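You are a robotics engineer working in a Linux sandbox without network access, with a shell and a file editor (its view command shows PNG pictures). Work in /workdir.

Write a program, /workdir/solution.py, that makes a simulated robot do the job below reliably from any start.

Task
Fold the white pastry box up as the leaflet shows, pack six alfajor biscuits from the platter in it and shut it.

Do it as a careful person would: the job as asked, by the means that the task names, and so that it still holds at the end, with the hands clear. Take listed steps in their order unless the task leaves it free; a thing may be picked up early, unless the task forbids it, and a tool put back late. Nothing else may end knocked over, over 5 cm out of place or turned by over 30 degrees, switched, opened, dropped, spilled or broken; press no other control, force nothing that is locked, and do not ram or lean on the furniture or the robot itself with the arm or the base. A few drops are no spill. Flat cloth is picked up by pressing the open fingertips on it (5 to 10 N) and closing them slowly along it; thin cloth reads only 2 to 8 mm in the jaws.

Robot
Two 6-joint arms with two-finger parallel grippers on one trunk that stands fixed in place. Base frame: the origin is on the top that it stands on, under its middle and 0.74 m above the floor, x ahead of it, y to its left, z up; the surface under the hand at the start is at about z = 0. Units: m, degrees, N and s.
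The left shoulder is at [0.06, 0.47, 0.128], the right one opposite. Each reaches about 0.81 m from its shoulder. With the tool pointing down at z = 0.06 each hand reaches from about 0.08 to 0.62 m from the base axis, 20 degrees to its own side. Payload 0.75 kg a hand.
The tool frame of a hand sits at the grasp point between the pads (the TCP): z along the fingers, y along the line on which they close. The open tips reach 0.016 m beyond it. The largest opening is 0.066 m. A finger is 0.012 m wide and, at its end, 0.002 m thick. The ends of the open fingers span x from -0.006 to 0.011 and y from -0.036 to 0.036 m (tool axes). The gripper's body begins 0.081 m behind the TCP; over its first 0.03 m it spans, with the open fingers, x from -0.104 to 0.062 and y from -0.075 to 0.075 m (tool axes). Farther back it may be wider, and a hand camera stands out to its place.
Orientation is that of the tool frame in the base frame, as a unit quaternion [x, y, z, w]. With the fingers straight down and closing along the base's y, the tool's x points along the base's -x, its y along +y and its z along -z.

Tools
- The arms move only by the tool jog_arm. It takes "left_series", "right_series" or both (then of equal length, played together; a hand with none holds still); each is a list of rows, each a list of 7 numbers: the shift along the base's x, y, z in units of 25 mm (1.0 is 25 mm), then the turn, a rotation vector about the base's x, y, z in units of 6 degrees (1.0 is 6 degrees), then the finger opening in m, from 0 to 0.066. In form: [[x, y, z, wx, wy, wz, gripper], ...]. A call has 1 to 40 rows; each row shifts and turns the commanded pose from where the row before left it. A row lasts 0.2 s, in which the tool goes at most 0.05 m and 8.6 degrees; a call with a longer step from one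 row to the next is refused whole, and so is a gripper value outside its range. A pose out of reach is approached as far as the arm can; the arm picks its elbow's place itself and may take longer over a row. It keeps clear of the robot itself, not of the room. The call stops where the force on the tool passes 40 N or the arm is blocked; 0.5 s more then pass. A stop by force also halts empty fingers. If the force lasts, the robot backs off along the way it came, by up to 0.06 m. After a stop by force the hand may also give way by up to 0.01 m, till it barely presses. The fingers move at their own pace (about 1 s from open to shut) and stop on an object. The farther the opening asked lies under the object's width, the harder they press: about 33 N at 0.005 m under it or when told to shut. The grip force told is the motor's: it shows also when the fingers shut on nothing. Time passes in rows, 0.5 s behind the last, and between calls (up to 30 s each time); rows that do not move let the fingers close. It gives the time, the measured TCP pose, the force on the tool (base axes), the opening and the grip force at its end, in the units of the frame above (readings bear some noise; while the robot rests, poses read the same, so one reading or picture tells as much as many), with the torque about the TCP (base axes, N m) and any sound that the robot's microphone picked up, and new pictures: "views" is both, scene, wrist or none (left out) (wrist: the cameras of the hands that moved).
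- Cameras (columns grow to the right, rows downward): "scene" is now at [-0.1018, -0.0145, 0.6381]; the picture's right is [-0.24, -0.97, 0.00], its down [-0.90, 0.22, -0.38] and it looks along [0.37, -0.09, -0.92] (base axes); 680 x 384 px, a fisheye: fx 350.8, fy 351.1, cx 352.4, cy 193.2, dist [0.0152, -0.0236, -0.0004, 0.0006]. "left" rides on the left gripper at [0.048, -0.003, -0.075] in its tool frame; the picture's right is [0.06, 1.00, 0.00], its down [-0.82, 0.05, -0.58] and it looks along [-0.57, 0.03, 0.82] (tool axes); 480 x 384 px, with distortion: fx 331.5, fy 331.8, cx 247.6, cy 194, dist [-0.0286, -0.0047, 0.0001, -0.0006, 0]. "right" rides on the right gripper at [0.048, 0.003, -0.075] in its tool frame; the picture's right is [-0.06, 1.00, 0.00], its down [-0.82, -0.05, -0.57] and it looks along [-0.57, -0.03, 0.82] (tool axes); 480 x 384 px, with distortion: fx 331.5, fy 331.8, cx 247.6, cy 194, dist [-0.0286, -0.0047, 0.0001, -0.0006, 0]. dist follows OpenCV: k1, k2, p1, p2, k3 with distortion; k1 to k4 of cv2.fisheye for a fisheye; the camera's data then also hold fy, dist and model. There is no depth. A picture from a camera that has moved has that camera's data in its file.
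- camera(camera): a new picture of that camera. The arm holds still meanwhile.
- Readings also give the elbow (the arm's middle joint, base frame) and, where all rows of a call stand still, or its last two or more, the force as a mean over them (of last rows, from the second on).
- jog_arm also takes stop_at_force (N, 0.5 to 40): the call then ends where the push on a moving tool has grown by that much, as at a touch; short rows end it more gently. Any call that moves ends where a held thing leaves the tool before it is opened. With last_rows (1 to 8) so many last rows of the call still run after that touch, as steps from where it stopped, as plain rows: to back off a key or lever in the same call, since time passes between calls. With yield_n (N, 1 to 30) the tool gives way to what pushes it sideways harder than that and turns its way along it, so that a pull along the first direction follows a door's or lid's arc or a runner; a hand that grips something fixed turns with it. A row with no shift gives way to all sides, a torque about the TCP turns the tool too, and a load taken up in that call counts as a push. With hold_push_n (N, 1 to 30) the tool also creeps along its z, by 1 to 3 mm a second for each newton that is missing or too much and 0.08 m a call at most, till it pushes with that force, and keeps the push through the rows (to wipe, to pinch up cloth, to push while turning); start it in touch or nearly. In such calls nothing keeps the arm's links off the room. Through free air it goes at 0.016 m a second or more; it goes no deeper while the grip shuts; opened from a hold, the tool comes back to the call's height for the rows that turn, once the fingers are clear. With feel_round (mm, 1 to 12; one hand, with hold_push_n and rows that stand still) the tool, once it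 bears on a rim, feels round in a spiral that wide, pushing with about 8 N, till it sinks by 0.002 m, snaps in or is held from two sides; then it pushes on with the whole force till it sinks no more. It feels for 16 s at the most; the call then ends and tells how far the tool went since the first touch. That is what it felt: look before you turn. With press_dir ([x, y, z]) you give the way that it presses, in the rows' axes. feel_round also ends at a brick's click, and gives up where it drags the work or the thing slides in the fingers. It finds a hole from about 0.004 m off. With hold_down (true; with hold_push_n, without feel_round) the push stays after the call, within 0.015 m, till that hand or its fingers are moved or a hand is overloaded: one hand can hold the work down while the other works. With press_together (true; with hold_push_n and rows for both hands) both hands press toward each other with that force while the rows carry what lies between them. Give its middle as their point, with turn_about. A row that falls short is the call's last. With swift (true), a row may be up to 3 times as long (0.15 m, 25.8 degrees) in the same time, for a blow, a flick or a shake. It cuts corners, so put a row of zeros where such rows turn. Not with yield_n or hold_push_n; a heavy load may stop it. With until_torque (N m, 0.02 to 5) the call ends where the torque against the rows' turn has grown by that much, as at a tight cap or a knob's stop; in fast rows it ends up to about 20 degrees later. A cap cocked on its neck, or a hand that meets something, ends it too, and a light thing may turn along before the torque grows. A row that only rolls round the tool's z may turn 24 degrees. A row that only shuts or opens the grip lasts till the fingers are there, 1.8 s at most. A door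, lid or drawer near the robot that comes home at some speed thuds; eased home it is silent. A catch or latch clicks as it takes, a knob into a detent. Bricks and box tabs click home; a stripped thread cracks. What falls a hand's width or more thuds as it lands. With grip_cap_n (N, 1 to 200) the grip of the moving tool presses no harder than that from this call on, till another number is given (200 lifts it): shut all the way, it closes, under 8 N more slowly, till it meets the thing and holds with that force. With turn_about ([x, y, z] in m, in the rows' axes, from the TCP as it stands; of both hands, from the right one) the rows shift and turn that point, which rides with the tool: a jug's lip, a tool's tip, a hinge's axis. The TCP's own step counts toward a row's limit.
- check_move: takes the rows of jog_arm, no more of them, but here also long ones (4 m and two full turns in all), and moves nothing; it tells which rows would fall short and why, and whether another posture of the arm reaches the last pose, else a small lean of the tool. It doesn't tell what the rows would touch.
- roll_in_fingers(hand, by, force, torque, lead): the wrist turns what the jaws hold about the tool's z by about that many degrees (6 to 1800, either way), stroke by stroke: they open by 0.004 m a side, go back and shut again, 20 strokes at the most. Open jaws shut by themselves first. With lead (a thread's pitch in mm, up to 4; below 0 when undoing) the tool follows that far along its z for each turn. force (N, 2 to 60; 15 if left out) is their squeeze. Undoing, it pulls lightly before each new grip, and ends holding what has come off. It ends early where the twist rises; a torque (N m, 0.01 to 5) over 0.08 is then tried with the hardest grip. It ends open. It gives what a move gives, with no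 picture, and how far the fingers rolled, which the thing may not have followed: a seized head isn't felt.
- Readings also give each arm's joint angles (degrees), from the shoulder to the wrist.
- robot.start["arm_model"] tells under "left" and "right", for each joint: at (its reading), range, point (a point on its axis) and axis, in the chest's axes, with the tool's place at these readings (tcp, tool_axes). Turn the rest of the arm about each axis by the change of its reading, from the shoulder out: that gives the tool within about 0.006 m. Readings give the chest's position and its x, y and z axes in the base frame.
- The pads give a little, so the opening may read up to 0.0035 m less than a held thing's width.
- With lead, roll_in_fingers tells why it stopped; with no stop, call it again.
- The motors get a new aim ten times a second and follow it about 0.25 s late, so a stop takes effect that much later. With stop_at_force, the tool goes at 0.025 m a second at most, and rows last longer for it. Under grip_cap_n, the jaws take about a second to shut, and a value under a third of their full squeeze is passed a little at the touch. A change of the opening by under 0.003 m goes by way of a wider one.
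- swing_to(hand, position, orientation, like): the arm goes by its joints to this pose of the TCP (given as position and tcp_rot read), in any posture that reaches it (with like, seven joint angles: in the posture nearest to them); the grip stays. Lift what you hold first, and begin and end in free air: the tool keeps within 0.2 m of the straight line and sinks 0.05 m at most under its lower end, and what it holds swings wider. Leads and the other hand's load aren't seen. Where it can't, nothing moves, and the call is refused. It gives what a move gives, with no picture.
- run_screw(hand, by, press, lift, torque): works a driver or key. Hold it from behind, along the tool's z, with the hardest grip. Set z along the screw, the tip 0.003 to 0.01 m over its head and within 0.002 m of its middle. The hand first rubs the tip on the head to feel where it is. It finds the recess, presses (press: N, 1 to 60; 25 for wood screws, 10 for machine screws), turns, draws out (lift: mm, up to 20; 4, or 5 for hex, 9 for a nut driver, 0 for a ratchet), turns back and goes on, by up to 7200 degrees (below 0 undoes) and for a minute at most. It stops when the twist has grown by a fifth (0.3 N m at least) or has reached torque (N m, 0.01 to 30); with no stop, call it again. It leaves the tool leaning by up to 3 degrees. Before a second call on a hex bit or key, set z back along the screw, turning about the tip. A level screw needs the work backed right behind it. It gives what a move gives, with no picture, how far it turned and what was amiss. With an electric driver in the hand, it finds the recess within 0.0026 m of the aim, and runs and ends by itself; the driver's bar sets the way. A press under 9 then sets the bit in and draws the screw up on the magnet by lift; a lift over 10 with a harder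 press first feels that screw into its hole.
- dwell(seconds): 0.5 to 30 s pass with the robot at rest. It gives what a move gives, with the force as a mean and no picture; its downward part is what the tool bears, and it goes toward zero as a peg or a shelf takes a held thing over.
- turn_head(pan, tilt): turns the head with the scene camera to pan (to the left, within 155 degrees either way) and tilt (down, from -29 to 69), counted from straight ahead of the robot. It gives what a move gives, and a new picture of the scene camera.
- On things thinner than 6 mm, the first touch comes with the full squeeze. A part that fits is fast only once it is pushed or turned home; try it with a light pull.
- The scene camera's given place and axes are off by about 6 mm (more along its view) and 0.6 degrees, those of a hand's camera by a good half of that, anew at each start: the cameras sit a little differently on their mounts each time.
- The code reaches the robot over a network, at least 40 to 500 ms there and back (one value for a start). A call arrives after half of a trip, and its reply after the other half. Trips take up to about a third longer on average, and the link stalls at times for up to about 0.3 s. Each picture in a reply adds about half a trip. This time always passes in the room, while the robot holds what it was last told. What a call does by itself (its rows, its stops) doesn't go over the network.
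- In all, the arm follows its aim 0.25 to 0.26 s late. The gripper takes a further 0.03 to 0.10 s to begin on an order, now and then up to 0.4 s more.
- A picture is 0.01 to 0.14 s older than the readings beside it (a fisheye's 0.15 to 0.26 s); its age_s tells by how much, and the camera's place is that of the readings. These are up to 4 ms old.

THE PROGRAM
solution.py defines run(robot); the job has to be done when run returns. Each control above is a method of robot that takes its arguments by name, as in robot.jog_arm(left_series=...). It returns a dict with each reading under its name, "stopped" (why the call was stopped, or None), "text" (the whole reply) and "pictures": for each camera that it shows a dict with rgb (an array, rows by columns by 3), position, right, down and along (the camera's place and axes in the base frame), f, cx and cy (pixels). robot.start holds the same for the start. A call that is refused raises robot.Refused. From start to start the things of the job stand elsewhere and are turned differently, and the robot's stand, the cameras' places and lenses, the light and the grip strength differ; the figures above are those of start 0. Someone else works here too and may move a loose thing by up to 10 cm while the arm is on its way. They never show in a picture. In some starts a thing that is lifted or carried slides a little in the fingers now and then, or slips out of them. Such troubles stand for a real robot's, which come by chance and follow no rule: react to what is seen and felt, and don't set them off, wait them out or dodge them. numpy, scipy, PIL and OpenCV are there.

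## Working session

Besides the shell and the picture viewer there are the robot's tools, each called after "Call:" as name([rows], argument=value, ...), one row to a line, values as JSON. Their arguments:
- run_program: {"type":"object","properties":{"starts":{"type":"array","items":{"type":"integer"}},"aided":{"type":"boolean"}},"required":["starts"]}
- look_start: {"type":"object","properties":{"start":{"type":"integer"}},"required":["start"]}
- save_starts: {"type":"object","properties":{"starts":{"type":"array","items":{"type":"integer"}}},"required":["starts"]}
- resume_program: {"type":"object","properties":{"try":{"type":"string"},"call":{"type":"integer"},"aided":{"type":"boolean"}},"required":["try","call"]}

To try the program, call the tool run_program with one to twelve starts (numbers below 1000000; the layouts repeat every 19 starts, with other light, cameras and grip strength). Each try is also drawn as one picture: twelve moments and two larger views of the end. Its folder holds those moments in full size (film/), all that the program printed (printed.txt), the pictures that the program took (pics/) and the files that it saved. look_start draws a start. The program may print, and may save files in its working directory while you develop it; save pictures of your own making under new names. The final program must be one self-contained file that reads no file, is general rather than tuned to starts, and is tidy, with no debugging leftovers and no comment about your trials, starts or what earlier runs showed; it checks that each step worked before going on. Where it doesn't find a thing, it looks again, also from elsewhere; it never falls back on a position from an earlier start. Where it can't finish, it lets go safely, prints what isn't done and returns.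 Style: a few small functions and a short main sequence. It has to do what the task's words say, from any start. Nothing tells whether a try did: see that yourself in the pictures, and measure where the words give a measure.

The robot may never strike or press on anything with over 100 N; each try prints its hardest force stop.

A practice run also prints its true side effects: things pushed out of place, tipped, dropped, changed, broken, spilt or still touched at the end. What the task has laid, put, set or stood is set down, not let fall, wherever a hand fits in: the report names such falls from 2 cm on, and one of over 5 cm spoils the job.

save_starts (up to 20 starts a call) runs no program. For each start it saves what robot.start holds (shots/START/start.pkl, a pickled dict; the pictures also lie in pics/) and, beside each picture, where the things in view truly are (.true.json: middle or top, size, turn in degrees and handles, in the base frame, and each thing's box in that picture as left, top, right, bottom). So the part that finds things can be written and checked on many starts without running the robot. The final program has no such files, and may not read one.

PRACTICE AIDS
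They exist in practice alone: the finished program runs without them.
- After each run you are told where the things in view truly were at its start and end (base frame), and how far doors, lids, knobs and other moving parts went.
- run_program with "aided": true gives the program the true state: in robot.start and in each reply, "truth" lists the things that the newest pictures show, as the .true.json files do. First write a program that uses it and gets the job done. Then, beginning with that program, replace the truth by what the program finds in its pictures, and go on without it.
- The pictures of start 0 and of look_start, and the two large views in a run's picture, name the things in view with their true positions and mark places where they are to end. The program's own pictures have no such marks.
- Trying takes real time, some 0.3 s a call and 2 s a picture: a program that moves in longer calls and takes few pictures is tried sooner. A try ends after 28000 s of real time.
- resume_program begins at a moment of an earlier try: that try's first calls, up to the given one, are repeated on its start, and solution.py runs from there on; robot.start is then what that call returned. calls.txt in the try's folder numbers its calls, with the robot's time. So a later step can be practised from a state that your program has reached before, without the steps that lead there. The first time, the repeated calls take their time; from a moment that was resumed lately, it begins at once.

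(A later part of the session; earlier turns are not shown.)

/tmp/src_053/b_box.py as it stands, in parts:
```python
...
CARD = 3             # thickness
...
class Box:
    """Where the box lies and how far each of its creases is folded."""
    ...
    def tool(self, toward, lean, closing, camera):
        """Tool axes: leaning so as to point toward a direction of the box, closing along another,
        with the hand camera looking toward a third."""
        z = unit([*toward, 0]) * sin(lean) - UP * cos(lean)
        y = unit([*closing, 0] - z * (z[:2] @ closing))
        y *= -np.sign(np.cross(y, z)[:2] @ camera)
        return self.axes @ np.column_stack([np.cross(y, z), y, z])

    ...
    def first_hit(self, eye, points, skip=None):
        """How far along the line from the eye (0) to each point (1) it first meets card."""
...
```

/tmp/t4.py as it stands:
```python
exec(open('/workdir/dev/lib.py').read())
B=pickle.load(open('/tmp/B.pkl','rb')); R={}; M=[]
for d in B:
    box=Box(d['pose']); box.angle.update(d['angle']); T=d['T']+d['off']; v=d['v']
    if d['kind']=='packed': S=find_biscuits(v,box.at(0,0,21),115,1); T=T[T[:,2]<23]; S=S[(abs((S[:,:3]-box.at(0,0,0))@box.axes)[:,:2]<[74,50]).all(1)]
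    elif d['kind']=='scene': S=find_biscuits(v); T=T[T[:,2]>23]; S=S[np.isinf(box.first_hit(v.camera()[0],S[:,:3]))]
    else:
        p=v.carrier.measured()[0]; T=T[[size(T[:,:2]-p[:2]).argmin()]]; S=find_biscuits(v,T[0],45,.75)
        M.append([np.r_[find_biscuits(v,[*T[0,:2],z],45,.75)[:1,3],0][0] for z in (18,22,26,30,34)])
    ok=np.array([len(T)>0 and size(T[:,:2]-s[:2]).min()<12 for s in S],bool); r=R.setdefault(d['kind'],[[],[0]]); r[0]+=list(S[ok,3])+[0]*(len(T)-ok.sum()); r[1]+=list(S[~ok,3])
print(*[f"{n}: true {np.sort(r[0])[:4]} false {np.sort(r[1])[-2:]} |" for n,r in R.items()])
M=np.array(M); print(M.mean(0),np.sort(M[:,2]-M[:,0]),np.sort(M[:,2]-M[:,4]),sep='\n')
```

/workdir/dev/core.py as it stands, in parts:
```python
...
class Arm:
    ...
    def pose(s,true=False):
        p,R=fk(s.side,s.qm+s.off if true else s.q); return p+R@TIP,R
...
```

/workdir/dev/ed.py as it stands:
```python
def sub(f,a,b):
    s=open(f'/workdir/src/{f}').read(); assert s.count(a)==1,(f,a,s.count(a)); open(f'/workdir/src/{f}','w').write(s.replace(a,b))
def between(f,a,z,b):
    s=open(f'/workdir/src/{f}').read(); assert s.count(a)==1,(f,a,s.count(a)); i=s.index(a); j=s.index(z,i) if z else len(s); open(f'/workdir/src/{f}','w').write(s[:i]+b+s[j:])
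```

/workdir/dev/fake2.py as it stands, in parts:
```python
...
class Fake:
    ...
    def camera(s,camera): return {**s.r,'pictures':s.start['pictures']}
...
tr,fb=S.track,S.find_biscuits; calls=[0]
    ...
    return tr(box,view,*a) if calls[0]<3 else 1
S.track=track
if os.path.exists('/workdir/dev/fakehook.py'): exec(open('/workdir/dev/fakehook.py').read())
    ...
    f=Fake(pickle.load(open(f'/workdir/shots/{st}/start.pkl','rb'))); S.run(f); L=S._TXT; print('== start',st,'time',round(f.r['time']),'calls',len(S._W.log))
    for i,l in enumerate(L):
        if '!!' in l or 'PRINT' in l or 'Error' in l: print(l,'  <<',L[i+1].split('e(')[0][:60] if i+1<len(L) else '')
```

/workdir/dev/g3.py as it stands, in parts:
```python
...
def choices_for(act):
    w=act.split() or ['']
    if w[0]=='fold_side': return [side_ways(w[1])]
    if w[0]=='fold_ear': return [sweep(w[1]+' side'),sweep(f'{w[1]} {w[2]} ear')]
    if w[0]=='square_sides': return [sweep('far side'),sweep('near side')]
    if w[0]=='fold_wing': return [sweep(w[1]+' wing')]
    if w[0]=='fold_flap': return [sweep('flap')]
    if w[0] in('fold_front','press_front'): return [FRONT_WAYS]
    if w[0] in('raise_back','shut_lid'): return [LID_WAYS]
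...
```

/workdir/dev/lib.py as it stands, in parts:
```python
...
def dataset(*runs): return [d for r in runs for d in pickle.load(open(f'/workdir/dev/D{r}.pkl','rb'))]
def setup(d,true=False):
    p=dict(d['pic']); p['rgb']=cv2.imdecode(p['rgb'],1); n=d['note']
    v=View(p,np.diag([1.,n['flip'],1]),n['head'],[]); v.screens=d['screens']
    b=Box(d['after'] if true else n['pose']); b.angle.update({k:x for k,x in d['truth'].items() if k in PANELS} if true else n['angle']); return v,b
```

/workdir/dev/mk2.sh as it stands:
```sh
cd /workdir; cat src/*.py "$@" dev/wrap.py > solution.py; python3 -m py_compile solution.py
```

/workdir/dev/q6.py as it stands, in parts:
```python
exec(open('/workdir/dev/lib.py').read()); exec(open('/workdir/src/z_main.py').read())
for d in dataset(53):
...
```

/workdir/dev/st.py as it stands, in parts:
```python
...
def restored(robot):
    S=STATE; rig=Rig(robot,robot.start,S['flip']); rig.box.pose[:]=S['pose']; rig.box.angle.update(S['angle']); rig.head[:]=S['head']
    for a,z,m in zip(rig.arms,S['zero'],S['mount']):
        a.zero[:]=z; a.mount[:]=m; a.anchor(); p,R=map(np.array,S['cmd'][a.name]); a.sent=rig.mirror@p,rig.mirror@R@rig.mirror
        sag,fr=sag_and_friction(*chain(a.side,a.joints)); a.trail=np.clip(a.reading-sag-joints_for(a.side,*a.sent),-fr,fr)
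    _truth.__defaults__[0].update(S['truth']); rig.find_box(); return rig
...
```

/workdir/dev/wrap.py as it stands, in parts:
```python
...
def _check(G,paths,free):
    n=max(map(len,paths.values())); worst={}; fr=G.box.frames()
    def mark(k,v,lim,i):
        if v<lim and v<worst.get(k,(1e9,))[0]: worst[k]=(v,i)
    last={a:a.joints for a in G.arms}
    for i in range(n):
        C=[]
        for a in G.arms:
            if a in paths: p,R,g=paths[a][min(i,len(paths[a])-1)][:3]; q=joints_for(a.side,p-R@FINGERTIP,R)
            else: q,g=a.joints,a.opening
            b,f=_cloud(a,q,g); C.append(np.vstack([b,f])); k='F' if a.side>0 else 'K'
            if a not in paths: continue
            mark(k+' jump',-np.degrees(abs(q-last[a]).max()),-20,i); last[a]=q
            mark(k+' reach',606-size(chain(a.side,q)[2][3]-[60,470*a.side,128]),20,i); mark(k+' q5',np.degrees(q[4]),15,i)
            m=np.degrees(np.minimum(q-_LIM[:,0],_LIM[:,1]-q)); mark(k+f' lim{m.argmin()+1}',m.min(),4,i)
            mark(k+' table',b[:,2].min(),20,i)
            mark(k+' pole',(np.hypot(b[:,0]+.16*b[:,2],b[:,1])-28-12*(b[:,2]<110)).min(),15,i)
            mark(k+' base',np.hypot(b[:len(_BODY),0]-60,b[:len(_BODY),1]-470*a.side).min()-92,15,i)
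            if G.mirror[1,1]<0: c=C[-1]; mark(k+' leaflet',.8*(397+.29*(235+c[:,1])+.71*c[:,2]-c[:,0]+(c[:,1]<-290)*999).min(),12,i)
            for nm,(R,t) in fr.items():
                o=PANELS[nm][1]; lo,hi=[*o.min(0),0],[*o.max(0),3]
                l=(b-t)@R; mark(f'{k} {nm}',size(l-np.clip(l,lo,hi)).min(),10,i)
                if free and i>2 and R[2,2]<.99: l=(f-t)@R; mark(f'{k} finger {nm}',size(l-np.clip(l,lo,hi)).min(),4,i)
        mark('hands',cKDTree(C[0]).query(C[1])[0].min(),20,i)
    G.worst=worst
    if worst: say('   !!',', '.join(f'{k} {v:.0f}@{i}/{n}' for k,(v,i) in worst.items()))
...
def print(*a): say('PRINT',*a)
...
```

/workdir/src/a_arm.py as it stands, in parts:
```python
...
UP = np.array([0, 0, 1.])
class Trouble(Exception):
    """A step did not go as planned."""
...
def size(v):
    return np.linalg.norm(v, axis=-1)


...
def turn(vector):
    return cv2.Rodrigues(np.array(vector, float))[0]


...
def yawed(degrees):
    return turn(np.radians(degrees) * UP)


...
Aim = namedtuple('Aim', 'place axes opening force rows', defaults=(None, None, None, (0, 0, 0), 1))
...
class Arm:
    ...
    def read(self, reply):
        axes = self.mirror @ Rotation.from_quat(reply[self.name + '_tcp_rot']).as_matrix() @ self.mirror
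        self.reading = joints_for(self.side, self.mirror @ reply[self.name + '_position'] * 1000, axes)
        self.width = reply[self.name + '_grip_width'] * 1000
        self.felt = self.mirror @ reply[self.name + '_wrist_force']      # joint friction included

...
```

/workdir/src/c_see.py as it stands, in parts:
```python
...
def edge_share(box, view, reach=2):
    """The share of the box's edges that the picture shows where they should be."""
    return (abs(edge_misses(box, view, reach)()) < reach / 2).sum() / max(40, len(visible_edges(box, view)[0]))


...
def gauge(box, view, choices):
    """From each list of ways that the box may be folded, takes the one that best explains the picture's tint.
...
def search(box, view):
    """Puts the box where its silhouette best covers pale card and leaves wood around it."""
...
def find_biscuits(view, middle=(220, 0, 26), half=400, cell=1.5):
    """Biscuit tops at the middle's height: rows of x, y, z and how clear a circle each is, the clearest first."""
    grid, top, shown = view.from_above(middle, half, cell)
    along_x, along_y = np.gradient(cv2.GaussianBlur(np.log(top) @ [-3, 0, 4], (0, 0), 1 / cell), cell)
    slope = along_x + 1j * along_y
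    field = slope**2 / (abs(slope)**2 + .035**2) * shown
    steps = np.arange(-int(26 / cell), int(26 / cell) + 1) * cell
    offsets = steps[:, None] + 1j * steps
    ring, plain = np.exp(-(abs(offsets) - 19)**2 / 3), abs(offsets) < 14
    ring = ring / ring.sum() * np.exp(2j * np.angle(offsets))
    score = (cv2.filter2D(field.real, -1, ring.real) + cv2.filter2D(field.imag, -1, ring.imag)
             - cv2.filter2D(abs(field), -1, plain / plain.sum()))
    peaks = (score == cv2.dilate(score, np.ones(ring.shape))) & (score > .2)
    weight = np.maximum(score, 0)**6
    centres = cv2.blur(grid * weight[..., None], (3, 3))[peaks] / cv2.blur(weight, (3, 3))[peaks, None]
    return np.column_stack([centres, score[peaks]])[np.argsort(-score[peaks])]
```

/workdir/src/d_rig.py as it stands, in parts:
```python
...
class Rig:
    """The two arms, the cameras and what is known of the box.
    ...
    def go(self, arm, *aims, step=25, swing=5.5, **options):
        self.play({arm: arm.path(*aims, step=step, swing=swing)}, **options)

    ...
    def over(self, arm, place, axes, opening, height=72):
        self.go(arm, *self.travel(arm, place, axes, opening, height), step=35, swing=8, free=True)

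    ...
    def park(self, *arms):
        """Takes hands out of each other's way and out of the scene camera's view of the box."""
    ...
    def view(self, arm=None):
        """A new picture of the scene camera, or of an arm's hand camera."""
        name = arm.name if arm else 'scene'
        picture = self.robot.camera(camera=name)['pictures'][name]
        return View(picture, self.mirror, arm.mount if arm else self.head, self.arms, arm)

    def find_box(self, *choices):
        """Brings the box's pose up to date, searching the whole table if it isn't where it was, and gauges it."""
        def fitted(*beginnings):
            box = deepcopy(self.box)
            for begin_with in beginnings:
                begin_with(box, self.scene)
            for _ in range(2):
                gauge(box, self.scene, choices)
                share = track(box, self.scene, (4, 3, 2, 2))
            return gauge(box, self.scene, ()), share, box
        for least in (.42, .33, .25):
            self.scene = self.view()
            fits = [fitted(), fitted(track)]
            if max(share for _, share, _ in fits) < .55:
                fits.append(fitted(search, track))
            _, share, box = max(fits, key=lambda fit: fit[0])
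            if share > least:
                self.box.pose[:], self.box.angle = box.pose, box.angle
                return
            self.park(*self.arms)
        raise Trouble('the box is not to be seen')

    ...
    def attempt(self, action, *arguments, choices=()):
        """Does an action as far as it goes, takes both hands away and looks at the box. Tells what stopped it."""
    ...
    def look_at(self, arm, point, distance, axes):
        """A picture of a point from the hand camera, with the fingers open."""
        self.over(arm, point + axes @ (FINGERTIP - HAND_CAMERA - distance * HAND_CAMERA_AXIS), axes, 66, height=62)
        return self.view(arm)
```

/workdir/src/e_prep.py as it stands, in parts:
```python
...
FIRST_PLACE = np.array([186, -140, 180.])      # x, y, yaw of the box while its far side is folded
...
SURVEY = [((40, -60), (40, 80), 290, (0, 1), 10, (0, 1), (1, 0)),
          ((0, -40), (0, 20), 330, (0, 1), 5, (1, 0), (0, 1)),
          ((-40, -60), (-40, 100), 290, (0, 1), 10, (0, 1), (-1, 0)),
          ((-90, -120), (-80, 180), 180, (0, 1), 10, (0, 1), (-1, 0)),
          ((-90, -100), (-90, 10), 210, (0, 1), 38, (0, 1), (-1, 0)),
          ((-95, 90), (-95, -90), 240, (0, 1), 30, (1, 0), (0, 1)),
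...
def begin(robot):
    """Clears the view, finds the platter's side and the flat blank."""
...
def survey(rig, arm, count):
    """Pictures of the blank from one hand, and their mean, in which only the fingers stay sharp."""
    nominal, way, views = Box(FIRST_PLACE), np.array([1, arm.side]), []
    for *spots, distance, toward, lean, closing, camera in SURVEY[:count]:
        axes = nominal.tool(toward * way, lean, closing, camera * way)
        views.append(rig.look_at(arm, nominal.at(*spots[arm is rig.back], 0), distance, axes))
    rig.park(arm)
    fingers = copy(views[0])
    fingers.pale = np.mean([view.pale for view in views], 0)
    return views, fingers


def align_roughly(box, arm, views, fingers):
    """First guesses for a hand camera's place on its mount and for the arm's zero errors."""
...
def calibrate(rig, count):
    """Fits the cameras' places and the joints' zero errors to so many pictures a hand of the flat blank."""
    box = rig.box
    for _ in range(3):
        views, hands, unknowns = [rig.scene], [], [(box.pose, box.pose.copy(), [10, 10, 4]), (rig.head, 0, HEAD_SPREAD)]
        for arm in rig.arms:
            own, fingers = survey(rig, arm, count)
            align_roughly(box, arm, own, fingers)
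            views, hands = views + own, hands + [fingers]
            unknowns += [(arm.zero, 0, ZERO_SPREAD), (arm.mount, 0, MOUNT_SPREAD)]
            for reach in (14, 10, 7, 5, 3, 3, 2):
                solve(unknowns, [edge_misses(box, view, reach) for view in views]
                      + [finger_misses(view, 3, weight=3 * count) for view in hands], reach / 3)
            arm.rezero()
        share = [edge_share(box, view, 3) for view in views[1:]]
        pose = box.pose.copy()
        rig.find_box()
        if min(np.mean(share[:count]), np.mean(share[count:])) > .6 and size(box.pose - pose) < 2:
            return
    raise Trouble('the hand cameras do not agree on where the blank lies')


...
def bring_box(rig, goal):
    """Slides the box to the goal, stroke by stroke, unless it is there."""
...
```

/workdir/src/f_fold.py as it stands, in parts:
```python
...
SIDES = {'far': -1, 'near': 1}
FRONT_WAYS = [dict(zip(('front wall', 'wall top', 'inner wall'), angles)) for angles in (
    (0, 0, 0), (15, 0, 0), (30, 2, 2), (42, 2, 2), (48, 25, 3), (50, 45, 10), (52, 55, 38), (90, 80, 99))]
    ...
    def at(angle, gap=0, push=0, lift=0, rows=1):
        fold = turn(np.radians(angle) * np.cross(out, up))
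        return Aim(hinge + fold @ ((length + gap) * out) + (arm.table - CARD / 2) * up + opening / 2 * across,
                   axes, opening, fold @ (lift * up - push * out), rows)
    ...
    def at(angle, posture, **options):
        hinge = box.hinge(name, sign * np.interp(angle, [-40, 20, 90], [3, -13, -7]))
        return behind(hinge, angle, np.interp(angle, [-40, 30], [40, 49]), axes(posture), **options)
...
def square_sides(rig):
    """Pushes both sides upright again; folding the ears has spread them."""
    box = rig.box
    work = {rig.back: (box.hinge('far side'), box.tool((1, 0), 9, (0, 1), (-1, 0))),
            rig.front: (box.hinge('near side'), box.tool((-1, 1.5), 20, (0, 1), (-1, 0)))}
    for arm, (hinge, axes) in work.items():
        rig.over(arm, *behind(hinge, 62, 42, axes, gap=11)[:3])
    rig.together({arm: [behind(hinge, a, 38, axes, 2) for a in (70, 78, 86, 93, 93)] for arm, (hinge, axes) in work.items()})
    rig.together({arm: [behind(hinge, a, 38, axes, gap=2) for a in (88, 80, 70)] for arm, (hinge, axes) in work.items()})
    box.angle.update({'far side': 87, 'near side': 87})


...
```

```bash
cd /workdir; sed -i 's/abs(offsets) - 19)/abs(offsets) - 18.6)/' src/c_see.py; python3 /tmp/t4.py; cat > src/z_main.py <<'E'
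# ---------------------------------------------------------------- the job

# Where the box is worked on (x, y, yaw), so that both hands have room.
TRAY_PLACE, WING_PLACE, LID_PLACE = np.array([[243, -130, 180.], [185, -22, 180], [235, -22, 187]])
RAISED_WAYS = [{'back wall': wall, 'lid': lid} for wall in range(0, 60, 3) for lid in (-2, 2, 6)]
SHUT_WAYS = [{'back wall': wall, 'lid': lid} for wall in range(34, 91, 4) for lid in range(0, wall + 8, 3)]


def sweep(name):
    """The ways that one panel may stand."""
    return [{name: angle} for angle in range(-45 if 'ear' in name else 0, 112, 3)]


def side_ways(side):
    """The ways that a side may stand before its ears are folded; an upright one has them bent outward."""
    return [{f'{side} side': angle, f'{side} front ear': ear, f'{side} back ear': ear}
            for angle in range(0, 106, 3) for ear in [np.interp(angle, [62, 84], [0, -33])]]


def work(rig, place, action, arguments, least, *choices):
    """Repeats an action, with the box at this place, till a picture shows the panels at their least angles."""
    rig.effort = 0
    for _ in range(6):
        bring_box(rig, place)
        trouble = rig.attempt(action, *arguments, choices=choices or [sweep(name) for name in least])
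        if all(rig.box.angle[name] >= angle for name, angle in least.items()):
            return
        if "robot's body" in trouble:
            place = place + [12, 10, 0]
        else:
            rig.effort = np.clip(rig.effort + (-1 if trouble else 1), -1, 3)
    raise Trouble(f'the {" and the ".join(least)} will not stay folded')


def lock_front(rig):
    """Rolls the front wall over the ears and presses it down till both of its tabs have clicked."""
    rig.clicks = 0
    for effort in range(6):
        if rig.box.angle['inner wall'] < 90:
            work(rig, TRAY_PLACE, fold_front, [], {'inner wall': 90}, FRONT_WAYS)
        rig.effort = effort
        if rig.clicks < 2:
            rig.attempt(press_front, choices=[FRONT_WAYS])
        if rig.clicks >= 2:
            return rig.box.angle.update(FRONT_WAYS[-1])
    raise Trouble('the tabs of the front wall do not click in')


def fold_tray(rig):
    for side, place in (('far', FIRST_PLACE), ('near', TRAY_PLACE)):
        work(rig, place, fold_side, [side], {f'{side} side': 70}, side_ways(side))
    for end in ('back', 'front'):
        for side in SIDES:
            ear = f'{side} {end} ear'
            work(rig, TRAY_PLACE, fold_ear, [side, end], {ear: 70}, sweep(f'{side} side'), sweep(ear))
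    work(rig, TRAY_PLACE, square_sides, [], {'far side': 76, 'near side': 76})
    lock_front(rig)
    rig.box.angle.update({f'{side} {part}': 90 for side in SIDES for part in ('side', 'front ear')})


def fold_lid(rig):
    for side in SIDES:
        work(rig, WING_PLACE, fold_wing, [side], {f'{side} wing': 80})
    work(rig, LID_PLACE, fold_flap, [], {'flap': 30})
    work(rig, LID_PLACE, raise_back, [], {'back wall': 30}, RAISED_WAYS, sweep('flap'))


def shut(rig):
    angle = rig.box.angle
    for _ in range(5):
        ajar = angle['back wall'] + angle['lid'] > 155
        rig.attempt(press_lid if ajar else shut_lid, choices=[SHUT_WAYS])
        if angle['back wall'] + angle['lid'] > 175:
            return
    raise Trouble('the lid will not stay shut')


def get_ready(rig):
    calibrate(rig, 3)
    bring_box(rig, FIRST_PLACE)
    calibrate(rig, len(SURVEY))


def run(robot):
    left = {get_ready: 'squaring the blank up', fold_tray: 'folding the tray', fold_lid: 'folding the lid',
            pack: 'packing the biscuits', shut: 'shutting the box'}
    try:
        rig = begin(robot)
        for step in list(left):
            step(rig)
            del left[step]
        print('The box is folded, packed with six biscuits and shut.')
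    except Trouble as trouble:
        print(f'Stopped: {trouble}. Not done: {", ".join(left.values())}.')
E
python3 - <<'E'
exec(open('/workdir/dev/ed.py').read())
sub('d_rig.py','''                self.box.pose[:], self.box.angle = box.pose, box.angle
                return
''','''                self.box.pose[:] = box.pose
                return self.box.angle.update(box.angle)
''')
E
sed -i "s/S.track=track/S.track=track; S.search0=S.search/" dev/fake2.py
cat > dev/fakehook.py <<'E'
S.calibrate=lambda rig,n:[S.survey(rig,a,n) for a in rig.arms]
S.edge_share=lambda *a:1
def _g(box,view,choices):
    if choices and choices[0] is S.FRONT_WAYS: box.angle.update(S.FRONT_WAYS[-1])
    return 0
S.gauge=_g
def _find(G,*ch):
    G.scene=G.view()
    if not calls[0]: S.search(G.box,G.scene); tr(G.box,G.scene); calls[0]=1
    _g(G.box,None,ch)
S._find0=_find
_pf=S.press_front
def press_front(rig): rig.effort=1; _pf(rig); rig.clicks=2
S.press_front=press_front
S.check_held=lambda a:None
def _pk(G,o=S._packed0):
    o(G); G.done=1; return np.array(S.BEDS)[:,:2]
S._packed0=_pk
_lb=S.loose_biscuits
S.loose_biscuits=lambda G:[] if hasattr(G,'done') else _lb(G)
def _fb(view,middle=(220,0,26),half=400,cell=1.5):
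    return fb(view) if half==400 else np.array([[*middle,1.]])
S.find_biscuits=_fb
E
sed -i "s/-28-12\*(b\[:,2\]<110)).min(),15,i)/-28-12*(b[:,2]<110)).min(),35,i)/; s/.min()-92,15,i)/.min()-92,30,i)/" dev/wrap.py
bash dev/mk2.sh; OMP_NUM_THREADS=1 python3 dev/fake2.py 17 13 | cut -c1-170
```

```text
scene: true [0.83 0.84 0.85 0.85] false [0.28 0.3 ] | pick: true [0.23 0.54 0.54 0.55] false [0.   0.25] | packed: true [0.65 0.66 0.67 0.69] false [0.23 0.28] |
[0.54 0.63 0.65 0.62 0.54]
[-0.02 -0.01  0.02  0.03  0.05  0.05  0.09  0.09  0.09  0.09  0.1   0.11  0.11  0.12  0.12  0.12  0.12  0.12  0.13  0.13  0.13  0.13  0.13  0.14  0.14  0.15  0.15  0.16  0.16  0.17  0.19]
[0.05 0.05 0.06 0.07 0.08 0.08 0.08 0.09 0.09 0.09 0.09 0.09 0.09 0.1  0.1  0.1  0.1  0.1  0.11 0.11 0.11 0.12 0.13 0.13 0.14 0.14 0.14 0.16 0.17 0.18 0.23]
== start 17 time 809 calls 375
   !! K base 27@12/17   << 13 t31 survey>look_at>over K(186 -320 166) 
   !! K base 14@13/20   << 15 t35 survey>look_at>over K(104 -265 144) 
   !! K base 13@1/23   << 17 t41 survey>park K(280 -370 150) 
   !! K base 27@12/17   << 57 t134 survey>look_at>over K(186 -320 166) 
   !! K base 14@13/20   << 59 t139 survey>look_at>over K(104 -265 144) 
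   !! K base 8@1/10   << 61 t142 survey>look_at>over K(207 -330 55) 
   !! K base 27@4/18   << 71 t160 survey>look_at>over K(165 -275 55) 
   !! K base 30@4/20   << 73 t165 survey>park K(280 -370 150) 
   !! K base 25@10/12, K jump -29@11/12   << 135 t309 fold_ear K(191 -223 23) 
   !! K jump -20@0/9   << 136 t311 fold_ear K(165 -145 22) 
   !! F pole 33@21/22   << 158 t359 fold_ear>over F(110 -64 25) 
   !! F pole 29@6/11   << 159 t362 fold_ear F(191 -37 23) 
   !! hands 14@7/8   << 160 t364 fold_ear F(169 -113 23) 
   !! hands 18@1/2   << 183 t419 nt>fold_front>roll_front F(233 -78 6) 
   !! hands 18@0/2   << 184 t420 nt>fold_front>roll_front F(233 -73 5) 
   !! F near back ear 3@19/20   << 211 t486 fold_wing>hold>over F(165 -187 10) 
   !! F near back ear 0@1/4   << 212 t488 fold_wing>hold F(165 -187 3) 
   !! F near back ear 0@0/1   << 213 t488 fold_wing>hold F(165 -187 3) 
   !! F near back ear 0@0/1   << 214 t489 fold_wing>hold F(165 -187 3) 
   !! F near back ear 0@0/1   << 215 t490 fold_wing>hold F(165 -187 3) 
   !! hands 10@14/15   << 224 t511 fold_wing>bend K(238 -227 4) 
   !! hands 13@0/8   << 225 t513 fold_wing>bend K(282 -227 27) 
   !! F near back ear 0@0/5   << 226 t515 lift F(165 -187 72) 
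   !! F far back ear 3@19/20   << 229 t525 fold_wing>hold>over F(205 -187 10) 
   !! F far back ear 0@0/4   << 230 t526 fold_wing>hold F(205 -187 3) 
   !! F far back ear 0@0/1   << 231 t527 fold_wing>hold F(205 -187 3) 
   !! F far back ear 0@0/1   << 232 t528 fold_wing>hold F(205 -187 3) 
   !! F far back ear 0@0/1   << 233 t529 fold_wing>hold F(205 -187 3) 
   !! hands 13@5/15   << 234 t533 fold_wing>peel>over K(84 -212 14) 
   !! hands 10@14/15   << 242 t551 fold_wing>bend K(132 -227 4) 
   !! hands 13@0/8   << 243 t553 fold_wing>bend K(88 -227 27) 
   !! F far back ear 0@0/5   << 244 t555 lift F(205 -187 72) 
   !! F far back ear 8@1/4, F near back ear 8@1/4   << 255 t587 fold_flap>hold F(254 -176 3) 
   !! F far back ear 8@0/1, F near back ear 8@0/1   << 256 t588 fold_flap>hold F(254 -176 3) 
   !! F far back ear 8@0/1, F near back ear 8@0/1   << 257 t589 fold_flap>hold F(254 -176 3) 
   !! F far back ear 8@0/1, F near back ear 8@0/1   << 258 t590 fold_flap>hold F(254 -176 3) 
   !! F far back ear 8@0/5, F near back ear 8@0/5   << 269 t614 lift F(254 -176 72) 
   !! K flap 1@3/4   << 288 t653 raise_back K(258 -206 37) 
   !! K flap 0@1/3   << 289 t655 raise_back K(256 -190 58) 
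   !! K flap 5@3/4   << 290 t656 raise_back K(252 -163 86) 
   !! K flap 0@1/3   << 291 t657 raise_back K(250 -141 101) 
   !! K flap 7@0/3   << 292 t659 raise_back K(246 -115 112) 
   !! K flap 0@11/12   << 295 t664 raise_back K(256 -193 55) 
   !! K flap 5@3/4   << 352 t780 shut>shut_lid K(252 -160 71) 
   !! K lid 1@1/4, K flap 0@1/4   << 353 t781 shut>shut_lid K(248 -130 82) 
   !! K lid 0@0/3, K flap 0@0/3, K far wing 0@1/3   << 354 t783 shut>shut_lid K(245 -105 86) 
   !! K lid 0@1/2, K flap 0@0/2, K far wing 0@0/2   << 355 t784 shut>shut_lid K(243 -87 83) 
   !! K lid 0@1/2, K flap 0@0/2, K far wing 0@0/2   << 356 t785 shut>shut_lid K(242 -76 78) 
   !! K lid 0@0/1, K flap 5@0/1, K far wing 9@0/1   << 357 t786 shut>shut_lid K(241 -69 71) 
   !! K lid 0@0/2, K flap 7@1/2, K far wing 6@1/2   << 358 t787 shut>shut_lid K(240 -66 64) 
   !! K lid 1@0/2, K flap 7@1/2, K far wing 6@1/2   << 360 t791 shut>shut_lid F(227 43 117) 
   !! K lid 1@0/2, K flap 7@1/2, K far wing 6@1/2   << 361 t792 shut>shut_lid F(228 39 107) 
   !! K lid 1@0/2, K flap 7@1/2, K far wing 6@1/2   << 362 t793 shut>shut_lid F(228 32 101) 
   !! K lid 0@0/2, K far wing 8@0/2   << 363 t794 shut>shut_lid F(229 28 93) 
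   !! K lid 3@0/2   << 364 t795 shut>shut_lid F(229 30 81) 
PRINT The box is folded, packed with six biscuits and shut.   << 
== start 13 time 800 calls 370
   !! F reach 17@0/19   << 1 t4 begin>park F(280 280 150) 
   !! K base 27@12/17   << 15 t32 survey>look_at>over K(186 -320 166) 
   !! K base 14@13/20   << 17 t37 survey>look_at>over K(104 -265 144) 
   !! K base 13@1/23   << 19 t42 survey>park K(280 -370 150) 
   !! K base 27@12/17   << 59 t137 survey>look_at>over K(186 -320 166) 
   !! K base 14@13/20   << 61 t142 survey>look_at>over K(104 -265 144) 
   !! K base 8@1/10   << 63 t144 survey>look_at>over K(207 -330 55) 
   !! K base 27@4/18   << 73 t163 survey>look_at>over K(165 -275 55) 
   !! K base 30@4/20   << 75 t167 survey>park K(280 -370 150) 
   !! K leaflet 12@8/9   << 86 t190 fold_side>bend>over K(332 -185 1) 
   !! K base 25@10/12, K jump -29@11/12   << 137 t312 fold_ear K(191 -223 23) 
   !! K jump -20@0/9   << 138 t315 fold_ear K(165 -145 22) 
   !! F pole 33@21/22   << 160 t362 fold_ear>over F(110 -64 25) 
   !! F pole 29@6/11   << 161 t365 fold_ear F(191 -37 23) 
   !! hands 14@7/8   << 162 t368 fold_ear F(169 -113 23) 
   !! K leaflet 7@18/19   << 167 t380 square_sides>over K(368 -130 30) 
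   !! hands 18@1/2   << 185 t422 nt>fold_front>roll_front F(233 -78 6) 
   !! hands 18@0/2   << 186 t423 nt>fold_front>roll_front F(233 -73 5) 
   !! F near back ear 3@19/20   << 213 t489 fold_wing>hold>over F(165 -187 10) 
   !! F near back ear 0@1/4   << 214 t491 fold_wing>hold F(165 -187 3) 
   !! F near back ear 0@0/1   << 215 t492 fold_wing>hold F(165 -187 3) 
   !! F near back ear 0@0/1   << 216 t492 fold_wing>hold F(165 -187 3) 
   !! F near back ear 0@0/1   << 217 t493 fold_wing>hold F(165 -187 3) 
   !! K leaflet 11@8/9   << 223 t507 fold_wing>bend>over K(321 -227 1) 
   !! hands 10@14/15   << 226 t514 fold_wing>bend K(238 -227 4) 
   !! hands 13@0/8   << 227 t516 fold_wing>bend K(282 -227 27) 
   !! F near back ear 0@0/5   << 228 t518 lift F(165 -187 72) 
   !! F far back ear 3@19/20   << 231 t528 fold_wing>hold>over F(205 -187 10) 
   !! F far back ear 0@0/4   << 232 t529 fold_wing>hold F(205 -187 3) 
   !! F far back ear 0@0/1   << 233 t530 fold_wing>hold F(205 -187 3) 
   !! F far back ear 0@0/1   << 234 t531 fold_wing>hold F(205 -187 3) 
   !! F far back ear 0@0/1   << 235 t532 fold_wing>hold F(205 -187 3) 
   !! hands 13@5/15   << 236 t536 fold_wing>peel>over K(84 -212 14) 
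   !! hands 10@14/15   << 244 t554 fold_wing>bend K(132 -227 4) 
   !! hands 13@0/8   << 245 t556 fold_wing>bend K(88 -227 28) 
   !! F far back ear 0@0/5   << 246 t558 lift F(205 -187 72) 
   !! F far back ear 8@1/4, F near back ear 8@1/4   << 257 t590 fold_flap>hold F(254 -184 3) 
   !! F far back ear 8@0/1, F near back ear 8@0/1   << 258 t591 fold_flap>hold F(254 -184 3) 
   !! F far back ear 8@0/1, F near back ear 8@0/1   << 259 t592 fold_flap>hold F(254 -184 3) 
   !! F far back ear 8@0/1, F near back ear 8@0/1   << 260 t593 fold_flap>hold F(254 -184 3) 
   !! F far back ear 8@0/5, F near back ear 8@0/5   << 271 t617 lift F(254 -184 72) 
   !! K flap 1@3/4   << 290 t656 raise_back K(258 -214 37) 
   !! K flap 0@1/3   << 291 t658 raise_back K(256 -198 58) 
   !! K flap 5@3/4   << 292 t659 raise_back K(252 -171 86) 
   !! K flap 0@1/3   << 293 t661 raise_back K(250 -150 101) 
   !! K flap 7@0/3   << 294 t662 raise_back K(246 -123 112) 
   !! K flap 0@11/12   << 297 t667 raise_back K(256 -201 55) 
   !! F q5 15@1/5   << 344 t762 shut>shut_lid F(228 29 57) 
   !! K flap 5@3/4   << 347 t770 shut>shut_lid K(252 -168 71) 
   !! K lid 1@1/4, K flap 0@1/4   << 348 t772 shut>shut_lid K(248 -139 82) 
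   !! K lid 0@0/3, K flap 0@0/3, K far wing 0@1/3   << 349 t773 shut>shut_lid K(245 -113 86) 
   !! K lid 0@1/2, K flap 0@0/2, K far wing 0@0/2   << 350 t774 shut>shut_lid K(243 -95 83) 
   !! K lid 0@1/2, K flap 0@0/2, K far wing 0@0/2   << 351 t775 shut>shut_lid K(242 -84 78) 
   !! K lid 0@0/1, K flap 5@0/1, K far wing 9@0/1   << 352 t776 shut>shut_lid K(241 -78 71) 
   !! K lid 0@0/2, K flap 7@1/2, K far wing 6@1/2   << 353 t777 shut>shut_lid K(240 -74 64) 
   !! F q5 15@0/10   << 354 t780 shut>shut_lid F(227 37 127) 
   !! K lid 1@0/2, K flap 7@1/2, K far wing 6@1/2   << 355 t781 shut>shut_lid F(227 35 117) 
   !! K lid 1@1/2, K flap 7@0/2, K far wing 6@0/2   << 356 t782 shut>shut_lid F(228 31 107) 
   !! K lid 1@0/2, K flap 7@1/2, K far wing 6@1/2   << 357 t783 shut>shut_lid F(228 24 101) 
   !! K lid 0@0/2, K far wing 8@0/2   << 358 t784 shut>shut_lid F(229 19 93) 
   !! K lid 3@0/2   << 359 t785 shut>shut_lid F(229 22 81) 
PRINT The box is folded, packed with six biscuits and shut.   << 
```

```bash
cd /workdir; python3 - <<'E'
exec(open('dev/ed.py').read())
s=open('dev/fake2.py').read(); i=s.index('    for i,l in enumerate(L):')
open('dev/fake2.py','w').write(s[:i]+'''    W={}; act=''
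    for i,l in enumerate(L):
        if l.startswith('##'): act=l[3:].rsplit(' ',1)[0].replace('fold_','')
        if 'PRINT' in l or 'Error' in l: print(l)
        if '!!' in l:
            for it in l[6:].split(', '):
                k,v=it.rsplit(' ',1); v=int(v.split('@')[0]); a='survey' if 'survey' in L[i+1] else act
                if a in('raise_back','shut_lid') and any(w in k for w in('lid','flap','wing')): continue
                w=W.setdefault(a,{}); w[k]=min(w.get(k,(999,)),(v,int(L[i+1].split()[0])))
    for a,w in W.items(): print('  ',a+':',', '.join(f'{k} {v}@{c}' for k,(v,c) in w.items()))
''')
sub('e_prep.py','((-40, -60), (-40, 100), 290','((-40, -60), (-55, 55), 290')
sub('e_prep.py','((-90, -120), (-80, 180), 180','((-90, -120), (-100, 160), 180')
sub('e_prep.py','''        views.append(rig.look_at(arm, nominal.at(*spots[arm is rig.back], 0), distance, axes))
    rig.park(arm)
''','''        try:
            views.append(rig.look_at(arm, nominal.at(*spots[arm is rig.back], 0), distance, axes))
        except Trouble as trouble:
            print(f'survey: {trouble}')
    rig.park(arm)
    if not views:
        raise Trouble('a hand does not get over the blank')
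''')
between('e_prep.py','''        share = [edge_share''','''    raise Trouble('the hand cameras''','''        share = min(np.mean([edge_share(box, view, 3) for view in views if view.carrier is arm]) for arm in rig.arms)
        pose = box.pose.copy()
        rig.find_box()
        if share > .6 and size(box.pose - pose) < 2:
            return
''')
sub('f_fold.py',"box.tool((1, 0), 9, (0, 1), (-1, 0))","box.tool((1, 0), 9, (0, 1), (1, 0))")
E
bash dev/mk2.sh; OMP_NUM_THREADS=1 python3 dev/fake2.py 17 13 | cut -c1-170
```

```text
== start 17 time 809 calls 375
PRINT The box is folded, packed with six biscuits and shut.
   survey: K base 27@13
   ear near back: K base 25@135, K jump -29@135
   ear near front: F pole 29@159, hands 14@160
   square_sides: hands 11@167
   front: hands 18@183
   wing far: F near back ear 0@212, hands 10@224
   wing near: F far back ear 0@230, hands 10@242
   flap: F far back ear 8@255, F near back ear 8@255
== start 13 time 799 calls 370
PRINT The box is folded, packed with six biscuits and shut.
   : F reach 17@1
   survey: K base 27@15
   side far: K leaflet 12@86
   ear near back: K base 25@137, K jump -29@137
   ear near front: F pole 29@161, hands 14@162
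   square_sides: hands 11@169
   front: hands 18@185
   wing far: F near back ear 0@214, K leaflet 11@223, hands 10@226
   wing near: F far back ear 0@232, hands 10@244
   flap: F far back ear 8@257, F near back ear 8@257
   shut_lid: F q5 15@344
```

```bash
cd /workdir; sed -i 's/box.tool((1, 0), 9, (0, 1), (1, 0))/box.tool((1, -.5), 17, (0, 1), (1, 0))/' src/f_fold.py; bash dev/mk2.sh; OMP_NUM_THREADS=1 python3 dev/fake2.py 13 | grep square; cat > dev/g4.py <<'E'
"find_box on a dataset: python3 dev/g4.py RUN... (act filter in $ACT)"
exec(open('/workdir/dev/lib.py').read()); exec(open('/workdir/src/z_main.py').read())
import os
def choices_for(act):
    w=act.split() or ['']
    if w[0]=='fold_side': return [side_ways(w[1])]
    if w[0]=='fold_ear': return [sweep(w[1]+' side'),sweep(f'{w[1]} {w[2]} ear')]
    if w[0]=='square_sides': return [sweep('far side'),sweep('near side')]
    if w[0]=='fold_wing': return [sweep(w[1]+' wing')]
    if w[0]=='fold_flap': return [sweep('flap')]
    if w[0] in('fold_front','press_front'): return [FRONT_WAYS]
    if w[0]=='raise_back': return [RAISED_WAYS,sweep('flap')]
    if w[0] in('shut_lid','press_lid'): return [SHUT_WAYS]
    return []
class R: 
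    arms=()
    def park(s): s.n+=1
t=time.time(); n=0
for d in dataset(*map(int,sys.argv[1:])):
    if not any(a in d['act'] for a in os.environ['ACT'].split()): continue
    ch=choices_for(d['act']); v,b=setup(d); r=R(); r.n=0; r.box=b; r.view=lambda:v; t0=time.time()
    try: Rig.find_box(r,*ch)
    except Trouble: pass
    print(d['s'],d['i'],d['act'],'looks',r.n,'sh %.2f'%edge_share(b,v),(b.pose-d['after']).round(),*[f"{k[:6]} {b.angle[k]:.0f}/{d['truth'].get(k,0):.0f}" for w in ch for k in w[0]],'%.1fs'%(time.time()-t0))
E
ACT="raise_back shut_lid" OMP_NUM_THREADS=1 python3 dev/g4.py 53
```

```text
12 312 raise_back 0 looks 0 sh 0.45 [ 0. -0. -1.] back w 36/39 lid 6/1 flap 48/50 3.5s
12 370 shut_lid 0 looks 0 sh 0.56 [-0.  1. -0.] back w 34/39 lid 6/1 6.4s
12 397 shut_lid -1 looks 0 sh 0.54 [ 1.  0. -0.] back w 86/90 lid 93/93 10.2s
14 269 raise_back 0 looks 0 sh 0.61 [-1.  1.  0.] back w 39/38 lid 2/3 flap 48/47 2.2s
14 344 shut_lid 0 looks 0 sh 0.62 [-1.  1.  0.] back w 86/90 lid 93/93 6.3s
16 388 raise_back 0 looks 0 sh 0.63 [0. 0. 0.] back w 39/40 lid 2/1 flap 54/53 2.0s
16 463 shut_lid 0 looks 0 sh 0.60 [-1. -1.  0.] back w 86/90 lid 93/93 6.7s
18 318 raise_back 0 looks 0 sh 0.44 [ 1. -1.  1.] back w 9/7 lid -2/-2 flap 84/80 3.6s
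18 339 raise_back 1 looks 1 sh 0.41 [ 2. -0.  1.] back w 9/7 lid -2/-2 flap 84/80 7.4s
4 334 raise_back 0 looks 0 sh 0.66 [-0. -0. -0.] back w 6/6 lid 6/6 flap 57/54 2.1s
4 360 raise_back 1 looks 0 sh 0.66 [ 0. -0. -0.] back w 3/5 lid 6/6 flap 75/75 2.1s
4 378 raise_back 2 looks 0 sh 0.66 [0. 0. 0.] back w 6/5 lid 6/9 flap 81/79 2.1s
4 404 raise_back 1 looks 0 sh 0.58 [-0. -1.  0.] back w 39/35 lid 2/10 flap 90/78 2.0s
4 421 raise_back 2 looks 0 sh 0.43 [-0. -0. -0.] back w 48/39 lid 6/10 flap 45/78 3.4s
4 502 shut_lid 0 looks 0 sh 0.47 [-1. -1. -1.] back w 90/82 lid 75/76 9.6s
8 273 raise_back 0 looks 0 sh 0.61 [1. 0. 0.] back w 36/38 lid 6/4 flap 51/49 2.0s
8 359 shut_lid 0 looks 0 sh 0.61 [  0.   2. 181.] back w 86/90 lid 93/93 6.0s
```

```bash
cd /workdir; cat > src/h_pack.py <<'E'
# ---------------------------------------------------------------- packing

# Where each biscuit goes in the box (x, y), the way the fingers close there, and the hand's tilt off the walls.
BEDS = np.array([(-54, 27, 0, 0, 10), (54, 27, 0, 0, -10), (-54, -23, 0, 0, 10), (54, -23, 0, 0, -10),
                 (0, 27, 30, 0, 0), (0, -22, 25, -10, 0)])
BISCUIT = 18         # height
PLATTER = 8          # height of its bottom
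# Corners of the fingers round a biscuit, at their tips and level with the box's rim.
FINGER_CORNERS = np.array([[(a * x, b * y, z) for a in (-1, 1) for b in (-1, 1)] for x, y, z in ((6, 29, 0), (15, 42, -45))])


def packed(rig):
    """The places (x, y) in the box of the biscuits that the front hand's camera sees in it."""
    box = rig.box
    view = rig.look_at(rig.front, box.at(0, 0, 20), 220, box.tool((1, .6), 30, (0, 1), (-1, 0)))
    seen = find_biscuits(view, box.at(0, 0, CARD + BISCUIT), half=115, cell=1)
    places = ((seen[:, :3] - box.at(0, 0, 0)) @ box.axes)[:, :2]
    return places[(abs(places) < [74, 55]).all(1) & (seen[:, 3] > .45)]


def loose_biscuits(rig):
    """The tops of the biscuits outside the box, the nearest first."""
    seen = find_biscuits(rig.scene)
    seen = seen[np.isinf(rig.box.first_hit(rig.scene.camera()[0], seen[:, :3])) & (seen[:, 3] > .5), :3]
    return seen[np.argsort(size(seen - rig.box.at(0, 0, 0)))]


def free_beds(inside):
    return [bed for bed in BEDS if (size(inside - bed[:2]) > 40).all()]


def carrying(box, yaw=0, *tilt):
    """The axes of the tool that holds a biscuit, turned and tilted by so many degrees."""
    return turn(box.axes[:, :len(tilt)] @ np.radians(tilt)) @ yawed(yaw) @ box.tool((0, 1), 12, (1, 0), (0, 1))


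def locate(rig, top, axes):
    """Looks closely at a biscuit on the platter or on the table. Gives the place for the fingertips."""
    rig.over(rig.front, np.array([*top[:2], 46]), axes, 66, height=66)
    view = rig.view(rig.front)
    seen = np.vstack([find_biscuits(view, [*top[:2], base + BISCUIT], half=45, cell=.75) + [0, 0, 0, base / 150]
                      for base in (PLATTER, 0)])
    seen = seen[(size(seen[:, :2] - top[:2]) < 25) & (seen[:, 3] > .4)]
    if not len(seen):
        raise Trouble('the biscuit is no longer where it was')
    return seen[seen[:, 3].argmax(), :3] - 12 * UP


def pick(rig, place, opening):
    """Closes the fingers gently on the biscuit below them."""
    arm = rig.front
    rig.go(arm, Aim(place + 22 * UP, opening=opening, rows=2), Aim(place, rows=3), free=True)
    for _ in range(3):
        if arm.width > 42:
            rig.go(arm, Aim(opening=0), Aim(rows=4), grip_cap_n=3.5)


def check_held(arm):
    if not 35 < arm.width < 46:
        raise Trouble('the biscuit is not in the fingers')


def set_down(rig, place, axes):
    """Carries the held biscuit to where the fingertips are at this place and lets go of it."""
    arm = rig.front
    check_held(arm)
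    rig.over(arm, place + 22 * UP, axes, 0, height=66)
    check_held(arm)
    rig.go(arm, Aim(place, rows=4), free=True)
    rig.go(arm, Aim(opening=46), Aim(), Aim(place - 22 * axes[:, 2], rows=2), Aim(place - 56 * axes[:, 2]))


def lay_in(rig, bed):
    set_down(rig, rig.box.at(*bed[:2], 9.5 + .3 * size(bed[3:])), carrying(rig.box, *bed[2:]))


def fill_beds(rig, inside):
    """Moves loose biscuits to the beds that are free; one that can't be laid there goes back."""
    axes = carrying(Box(FIRST_PLACE))
    for top, bed in zip(loose_biscuits(rig), free_beds(inside)):
        place = locate(rig, top, axes)
        pick(rig, place, 58)
        try:
            lay_in(rig, bed)
        except Trouble:
            set_down(rig, place, axes)
            raise


def move_stray(rig, stray, others):
    """Moves a biscuit that lies astray in the box to the nearest free bed."""
    def room(axes):
        tips, shanks = (FINGER_CORNERS @ axes.T @ box.axes)[..., :2] + stray
        return min(([87, 58] - abs(shanks)).min(), size(tips[:, None] - others).min(initial=99) - 20)
    box, place = rig.box, rig.box.at(*stray, CARD + 6)
    axes = max((carrying(box, yaw, tilt) for yaw in range(-90, 91, 15) for tilt in (0, -12)), key=room)
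    rig.over(rig.front, place - 60 * axes[:, 2], axes, 52)
    pick(rig, place, 52)
    lay_in(rig, min(free_beds(others) or BEDS, key=lambda bed: size(stray - bed[:2])))


def pack(rig):
    inside = np.zeros((0, 2))
    for round_ in range(9):
        astray = size(inside[:, None] - BEDS[:, :2]).min(1)
        if (astray > 9).any() and round_ < 6:
            rig.attempt(move_stray, inside[astray.argmax()], np.delete(inside, astray.argmax(), 0))
        elif len(inside) < 6 or len(loose_biscuits(rig)):
            rig.attempt(fill_beds, inside)
        else:
            return rig.go(rig.front, Aim(), grip_cap_n=200)
        inside = packed(rig)
    raise Trouble(f'{len(inside)} biscuits are in the box')
E
python3 - <<'E'
exec(open('dev/ed.py').read())
sub('h_pack.py','''def carrying(box, yaw=0, *tilt):''','''def carrying(box, yaw=0, about_x=0, about_y=0):''')
sub('h_pack.py','turn(box.axes[:, :len(tilt)] @ np.radians(tilt))','turn(box.axes @ np.radians([about_x, about_y, 0]))')
sub('d_rig.py','''        def fitted(*beginnings):''','''        def fitted(trust, *beginnings):''')
sub('d_rig.py','return gauge(box, self.scene, ()), share','return trust * gauge(box, self.scene, ()), share')
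sub('d_rig.py','[fitted(), fitted(track)]','[fitted(1), fitted(1, track)]')
sub('d_rig.py','fitted(search, track)','fitted(.8, search, track)')
sub('d_rig.py','< .55:','< .5:')
E
bash dev/mk2.sh; OMP_NUM_THREADS=1 python3 dev/fake2.py 13 | grep -v "wing\|ear\|survey"; python3 dev/st.py 53 4 469; cat > dev/y2.py <<'E'

def run(robot):
    rig=restored(robot); rig.box.angle.update({'back wall':37,'lid':8,'flap':78}); rig.find_box(RAISED_WAYS,sweep('flap'))
    inside=packed(rig); rig.attempt(fill_beds,inside); packed(rig); rig.go(rig.front, Aim(), grip_cap_n=200); rig.park(rig.front); rig.find_box()
    shut(rig)
E
bash dev/mk2.sh dev/state.py dev/y2.py
```

```text
== start 13 time 799 calls 370
PRINT The box is folded, packed with six biscuits and shut.
   : F reach 17@1
   side far: K leaflet 12@86
   front: hands 18@185
   shut_lid: F q5 15@344
jog_arm {'front wall': 89, 'wall top': 85, 'inner wall': 94, 'back wall': 36, 'lid': 10, 'flap': 78, 'far side': 89, 'far front ear': 90, 'far back ear': 86, 'far wing': 91, 'near side': 89, 'near front ear': 90, 'near back ear': 86, 'near wing': 90} [array([-1. ,  4.4, -4.9]), array([ 0.6, -0.6, -1.3])]
```

Call:
resume_program(try="053_start4", call=469, aided=true)

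```text
start 4: the program ran to its end; ended at 1209 s after 46 calls; force stops 2, the hardest at 40 N; side effects: none; picture: runs/054_start4/film.png
truly, at the start (base frame, m): white pastry box middle [0.165, -0.12, 0.002], turned 79.0 degrees; alfajor biscuit middle [0.172, 0.21, 0.017], turned 141.0 degrees; white pastry box inside top [0.163, -0.119, 0.003], turned 79.0 degrees; alfajor biscuit middle [0.246, 0.198, 0.017], turned 41.0 degrees; alfajor biscuit middle [0.097, 0.221, 0.017], turned -119.0 degrees; alfajor biscuit middle [0.234, 0.125, 0.017], turned -9.0 degrees; alfajor biscuit middle [0.086, 0.148, 0.017], turned -169.0 degrees; alfajor biscuit middle [0.16, 0.136, 0.017], turned 91.0 degrees; white pastry box left front ear middle [0.234, -0.249, 0.002], turned to -0.0 degrees (shut 90.0, open 0.0); platter middle [0.166, 0.173, 0.006], turned 81.0 degrees; white pastry box inner wall middle [0.31, -0.148, 0.002], turned to -0.0 degrees (shut 90.0, open 0.0); white pastry box wall top middle [0.283, -0.142, 0.002], turned to -0.0 degrees (shut 90.0, open 0.0); white pastry box left side middle [0.143, -0.232, 0.002], turned to -0.0 degrees (shut 90.0, open 0.0); white pastry box front wall middle [0.255, -0.137, 0.002], turned to -0.0 degrees (shut 90.0, open 0.0)
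truly, at the end (base frame, m): white pastry box middle [0.234, -0.003, 0.002], turned -173.0 degrees; alfajor biscuit middle [0.29, -0.021, 0.012], turned -5.0 degrees; white pastry box inside top [0.235, -0.005, 0.003], turned -173.0 degrees; alfajor biscuit middle [0.284, 0.026, 0.012], turned 48.0 degrees; alfajor biscuit middle [0.177, 0.015, 0.012], turned -162.0 degrees; alfajor biscuit middle [0.238, -0.029, 0.012], turned 176.0 degrees; alfajor biscuit middle [0.233, 0.013, 0.012], turned -85.0 degrees; alfajor biscuit middle [0.184, -0.035, 0.012], turned 95.0 degrees; platter middle [0.166, 0.173, 0.006], turned 81.0 degrees; white pastry box wall top middle [0.227, 0.06, 0.052], turned to 84.7 degrees (shut 90.0, open 0.0); white pastry box front wall middle [0.226, 0.063, 0.027], turned to 89.4 degrees (shut 90.0, open 0.0); white pastry box inner wall middle [0.227, 0.056, 0.028], turned to 94.5 degrees (shut 90.0, open 0.0); white pastry box right front ear middle [0.167, 0.053, 0.027], turned to 89.6 degrees (shut 90.0, open 0.0); white pastry box left side middle [0.323, 0.007, 0.027], turned to 89.5 degrees (shut 90.0, open 0.0); white pastry box lid middle [0.235, -0.01, 0.054], turned to 90.5 degrees (shut 90.0, open 0.0); white pastry box back wall middle [0.242, -0.07, 0.027], turned to 87.3 degrees (shut 90.0, open 0.0)
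truly, parts that move: white pastry box left front ear turns from 90 (shut) to 0 (open) degrees: -0 at the start, -60.6 to 167 on the way, 89.6 at the end; white pastry box inner wall turns from 90 (shut) to 0 (open) degrees: -0 at the start, -0 to 109.8 on the way, 94.5 at the end; white pastry box wall top turns from 90 (shut) to 0 (open) degrees: -0 at the start, -0.3 to 97.7 on the way, 84.7 at the end; white pastry box left side turns from 90 (shut) to 0 (open) degrees: -0 at the start, -0.1 to 156.6 on the way, 89.5 at the end; white pastry box front wall turns from 90 (shut) to 0 (open) degrees: -0 at the start, -0.1 to 91.3 on the way, 89.4 at the end; white pastry box left back ear turns from 90 (shut) to 0 (open) degrees: 0 at the start, -60.5 to 169.1 on the way, 89.4 at the end; white pastry box right side turns from 90 (shut) to 0 (open) degrees: -0 at the start, -0 to 155 on the way, 88.9 at the end; white pastry box right front ear turns from 90 (shut) to 0 (open) degrees: -0 at the start, -56.1 to 170.8 on the way, 89.6 at the end
```

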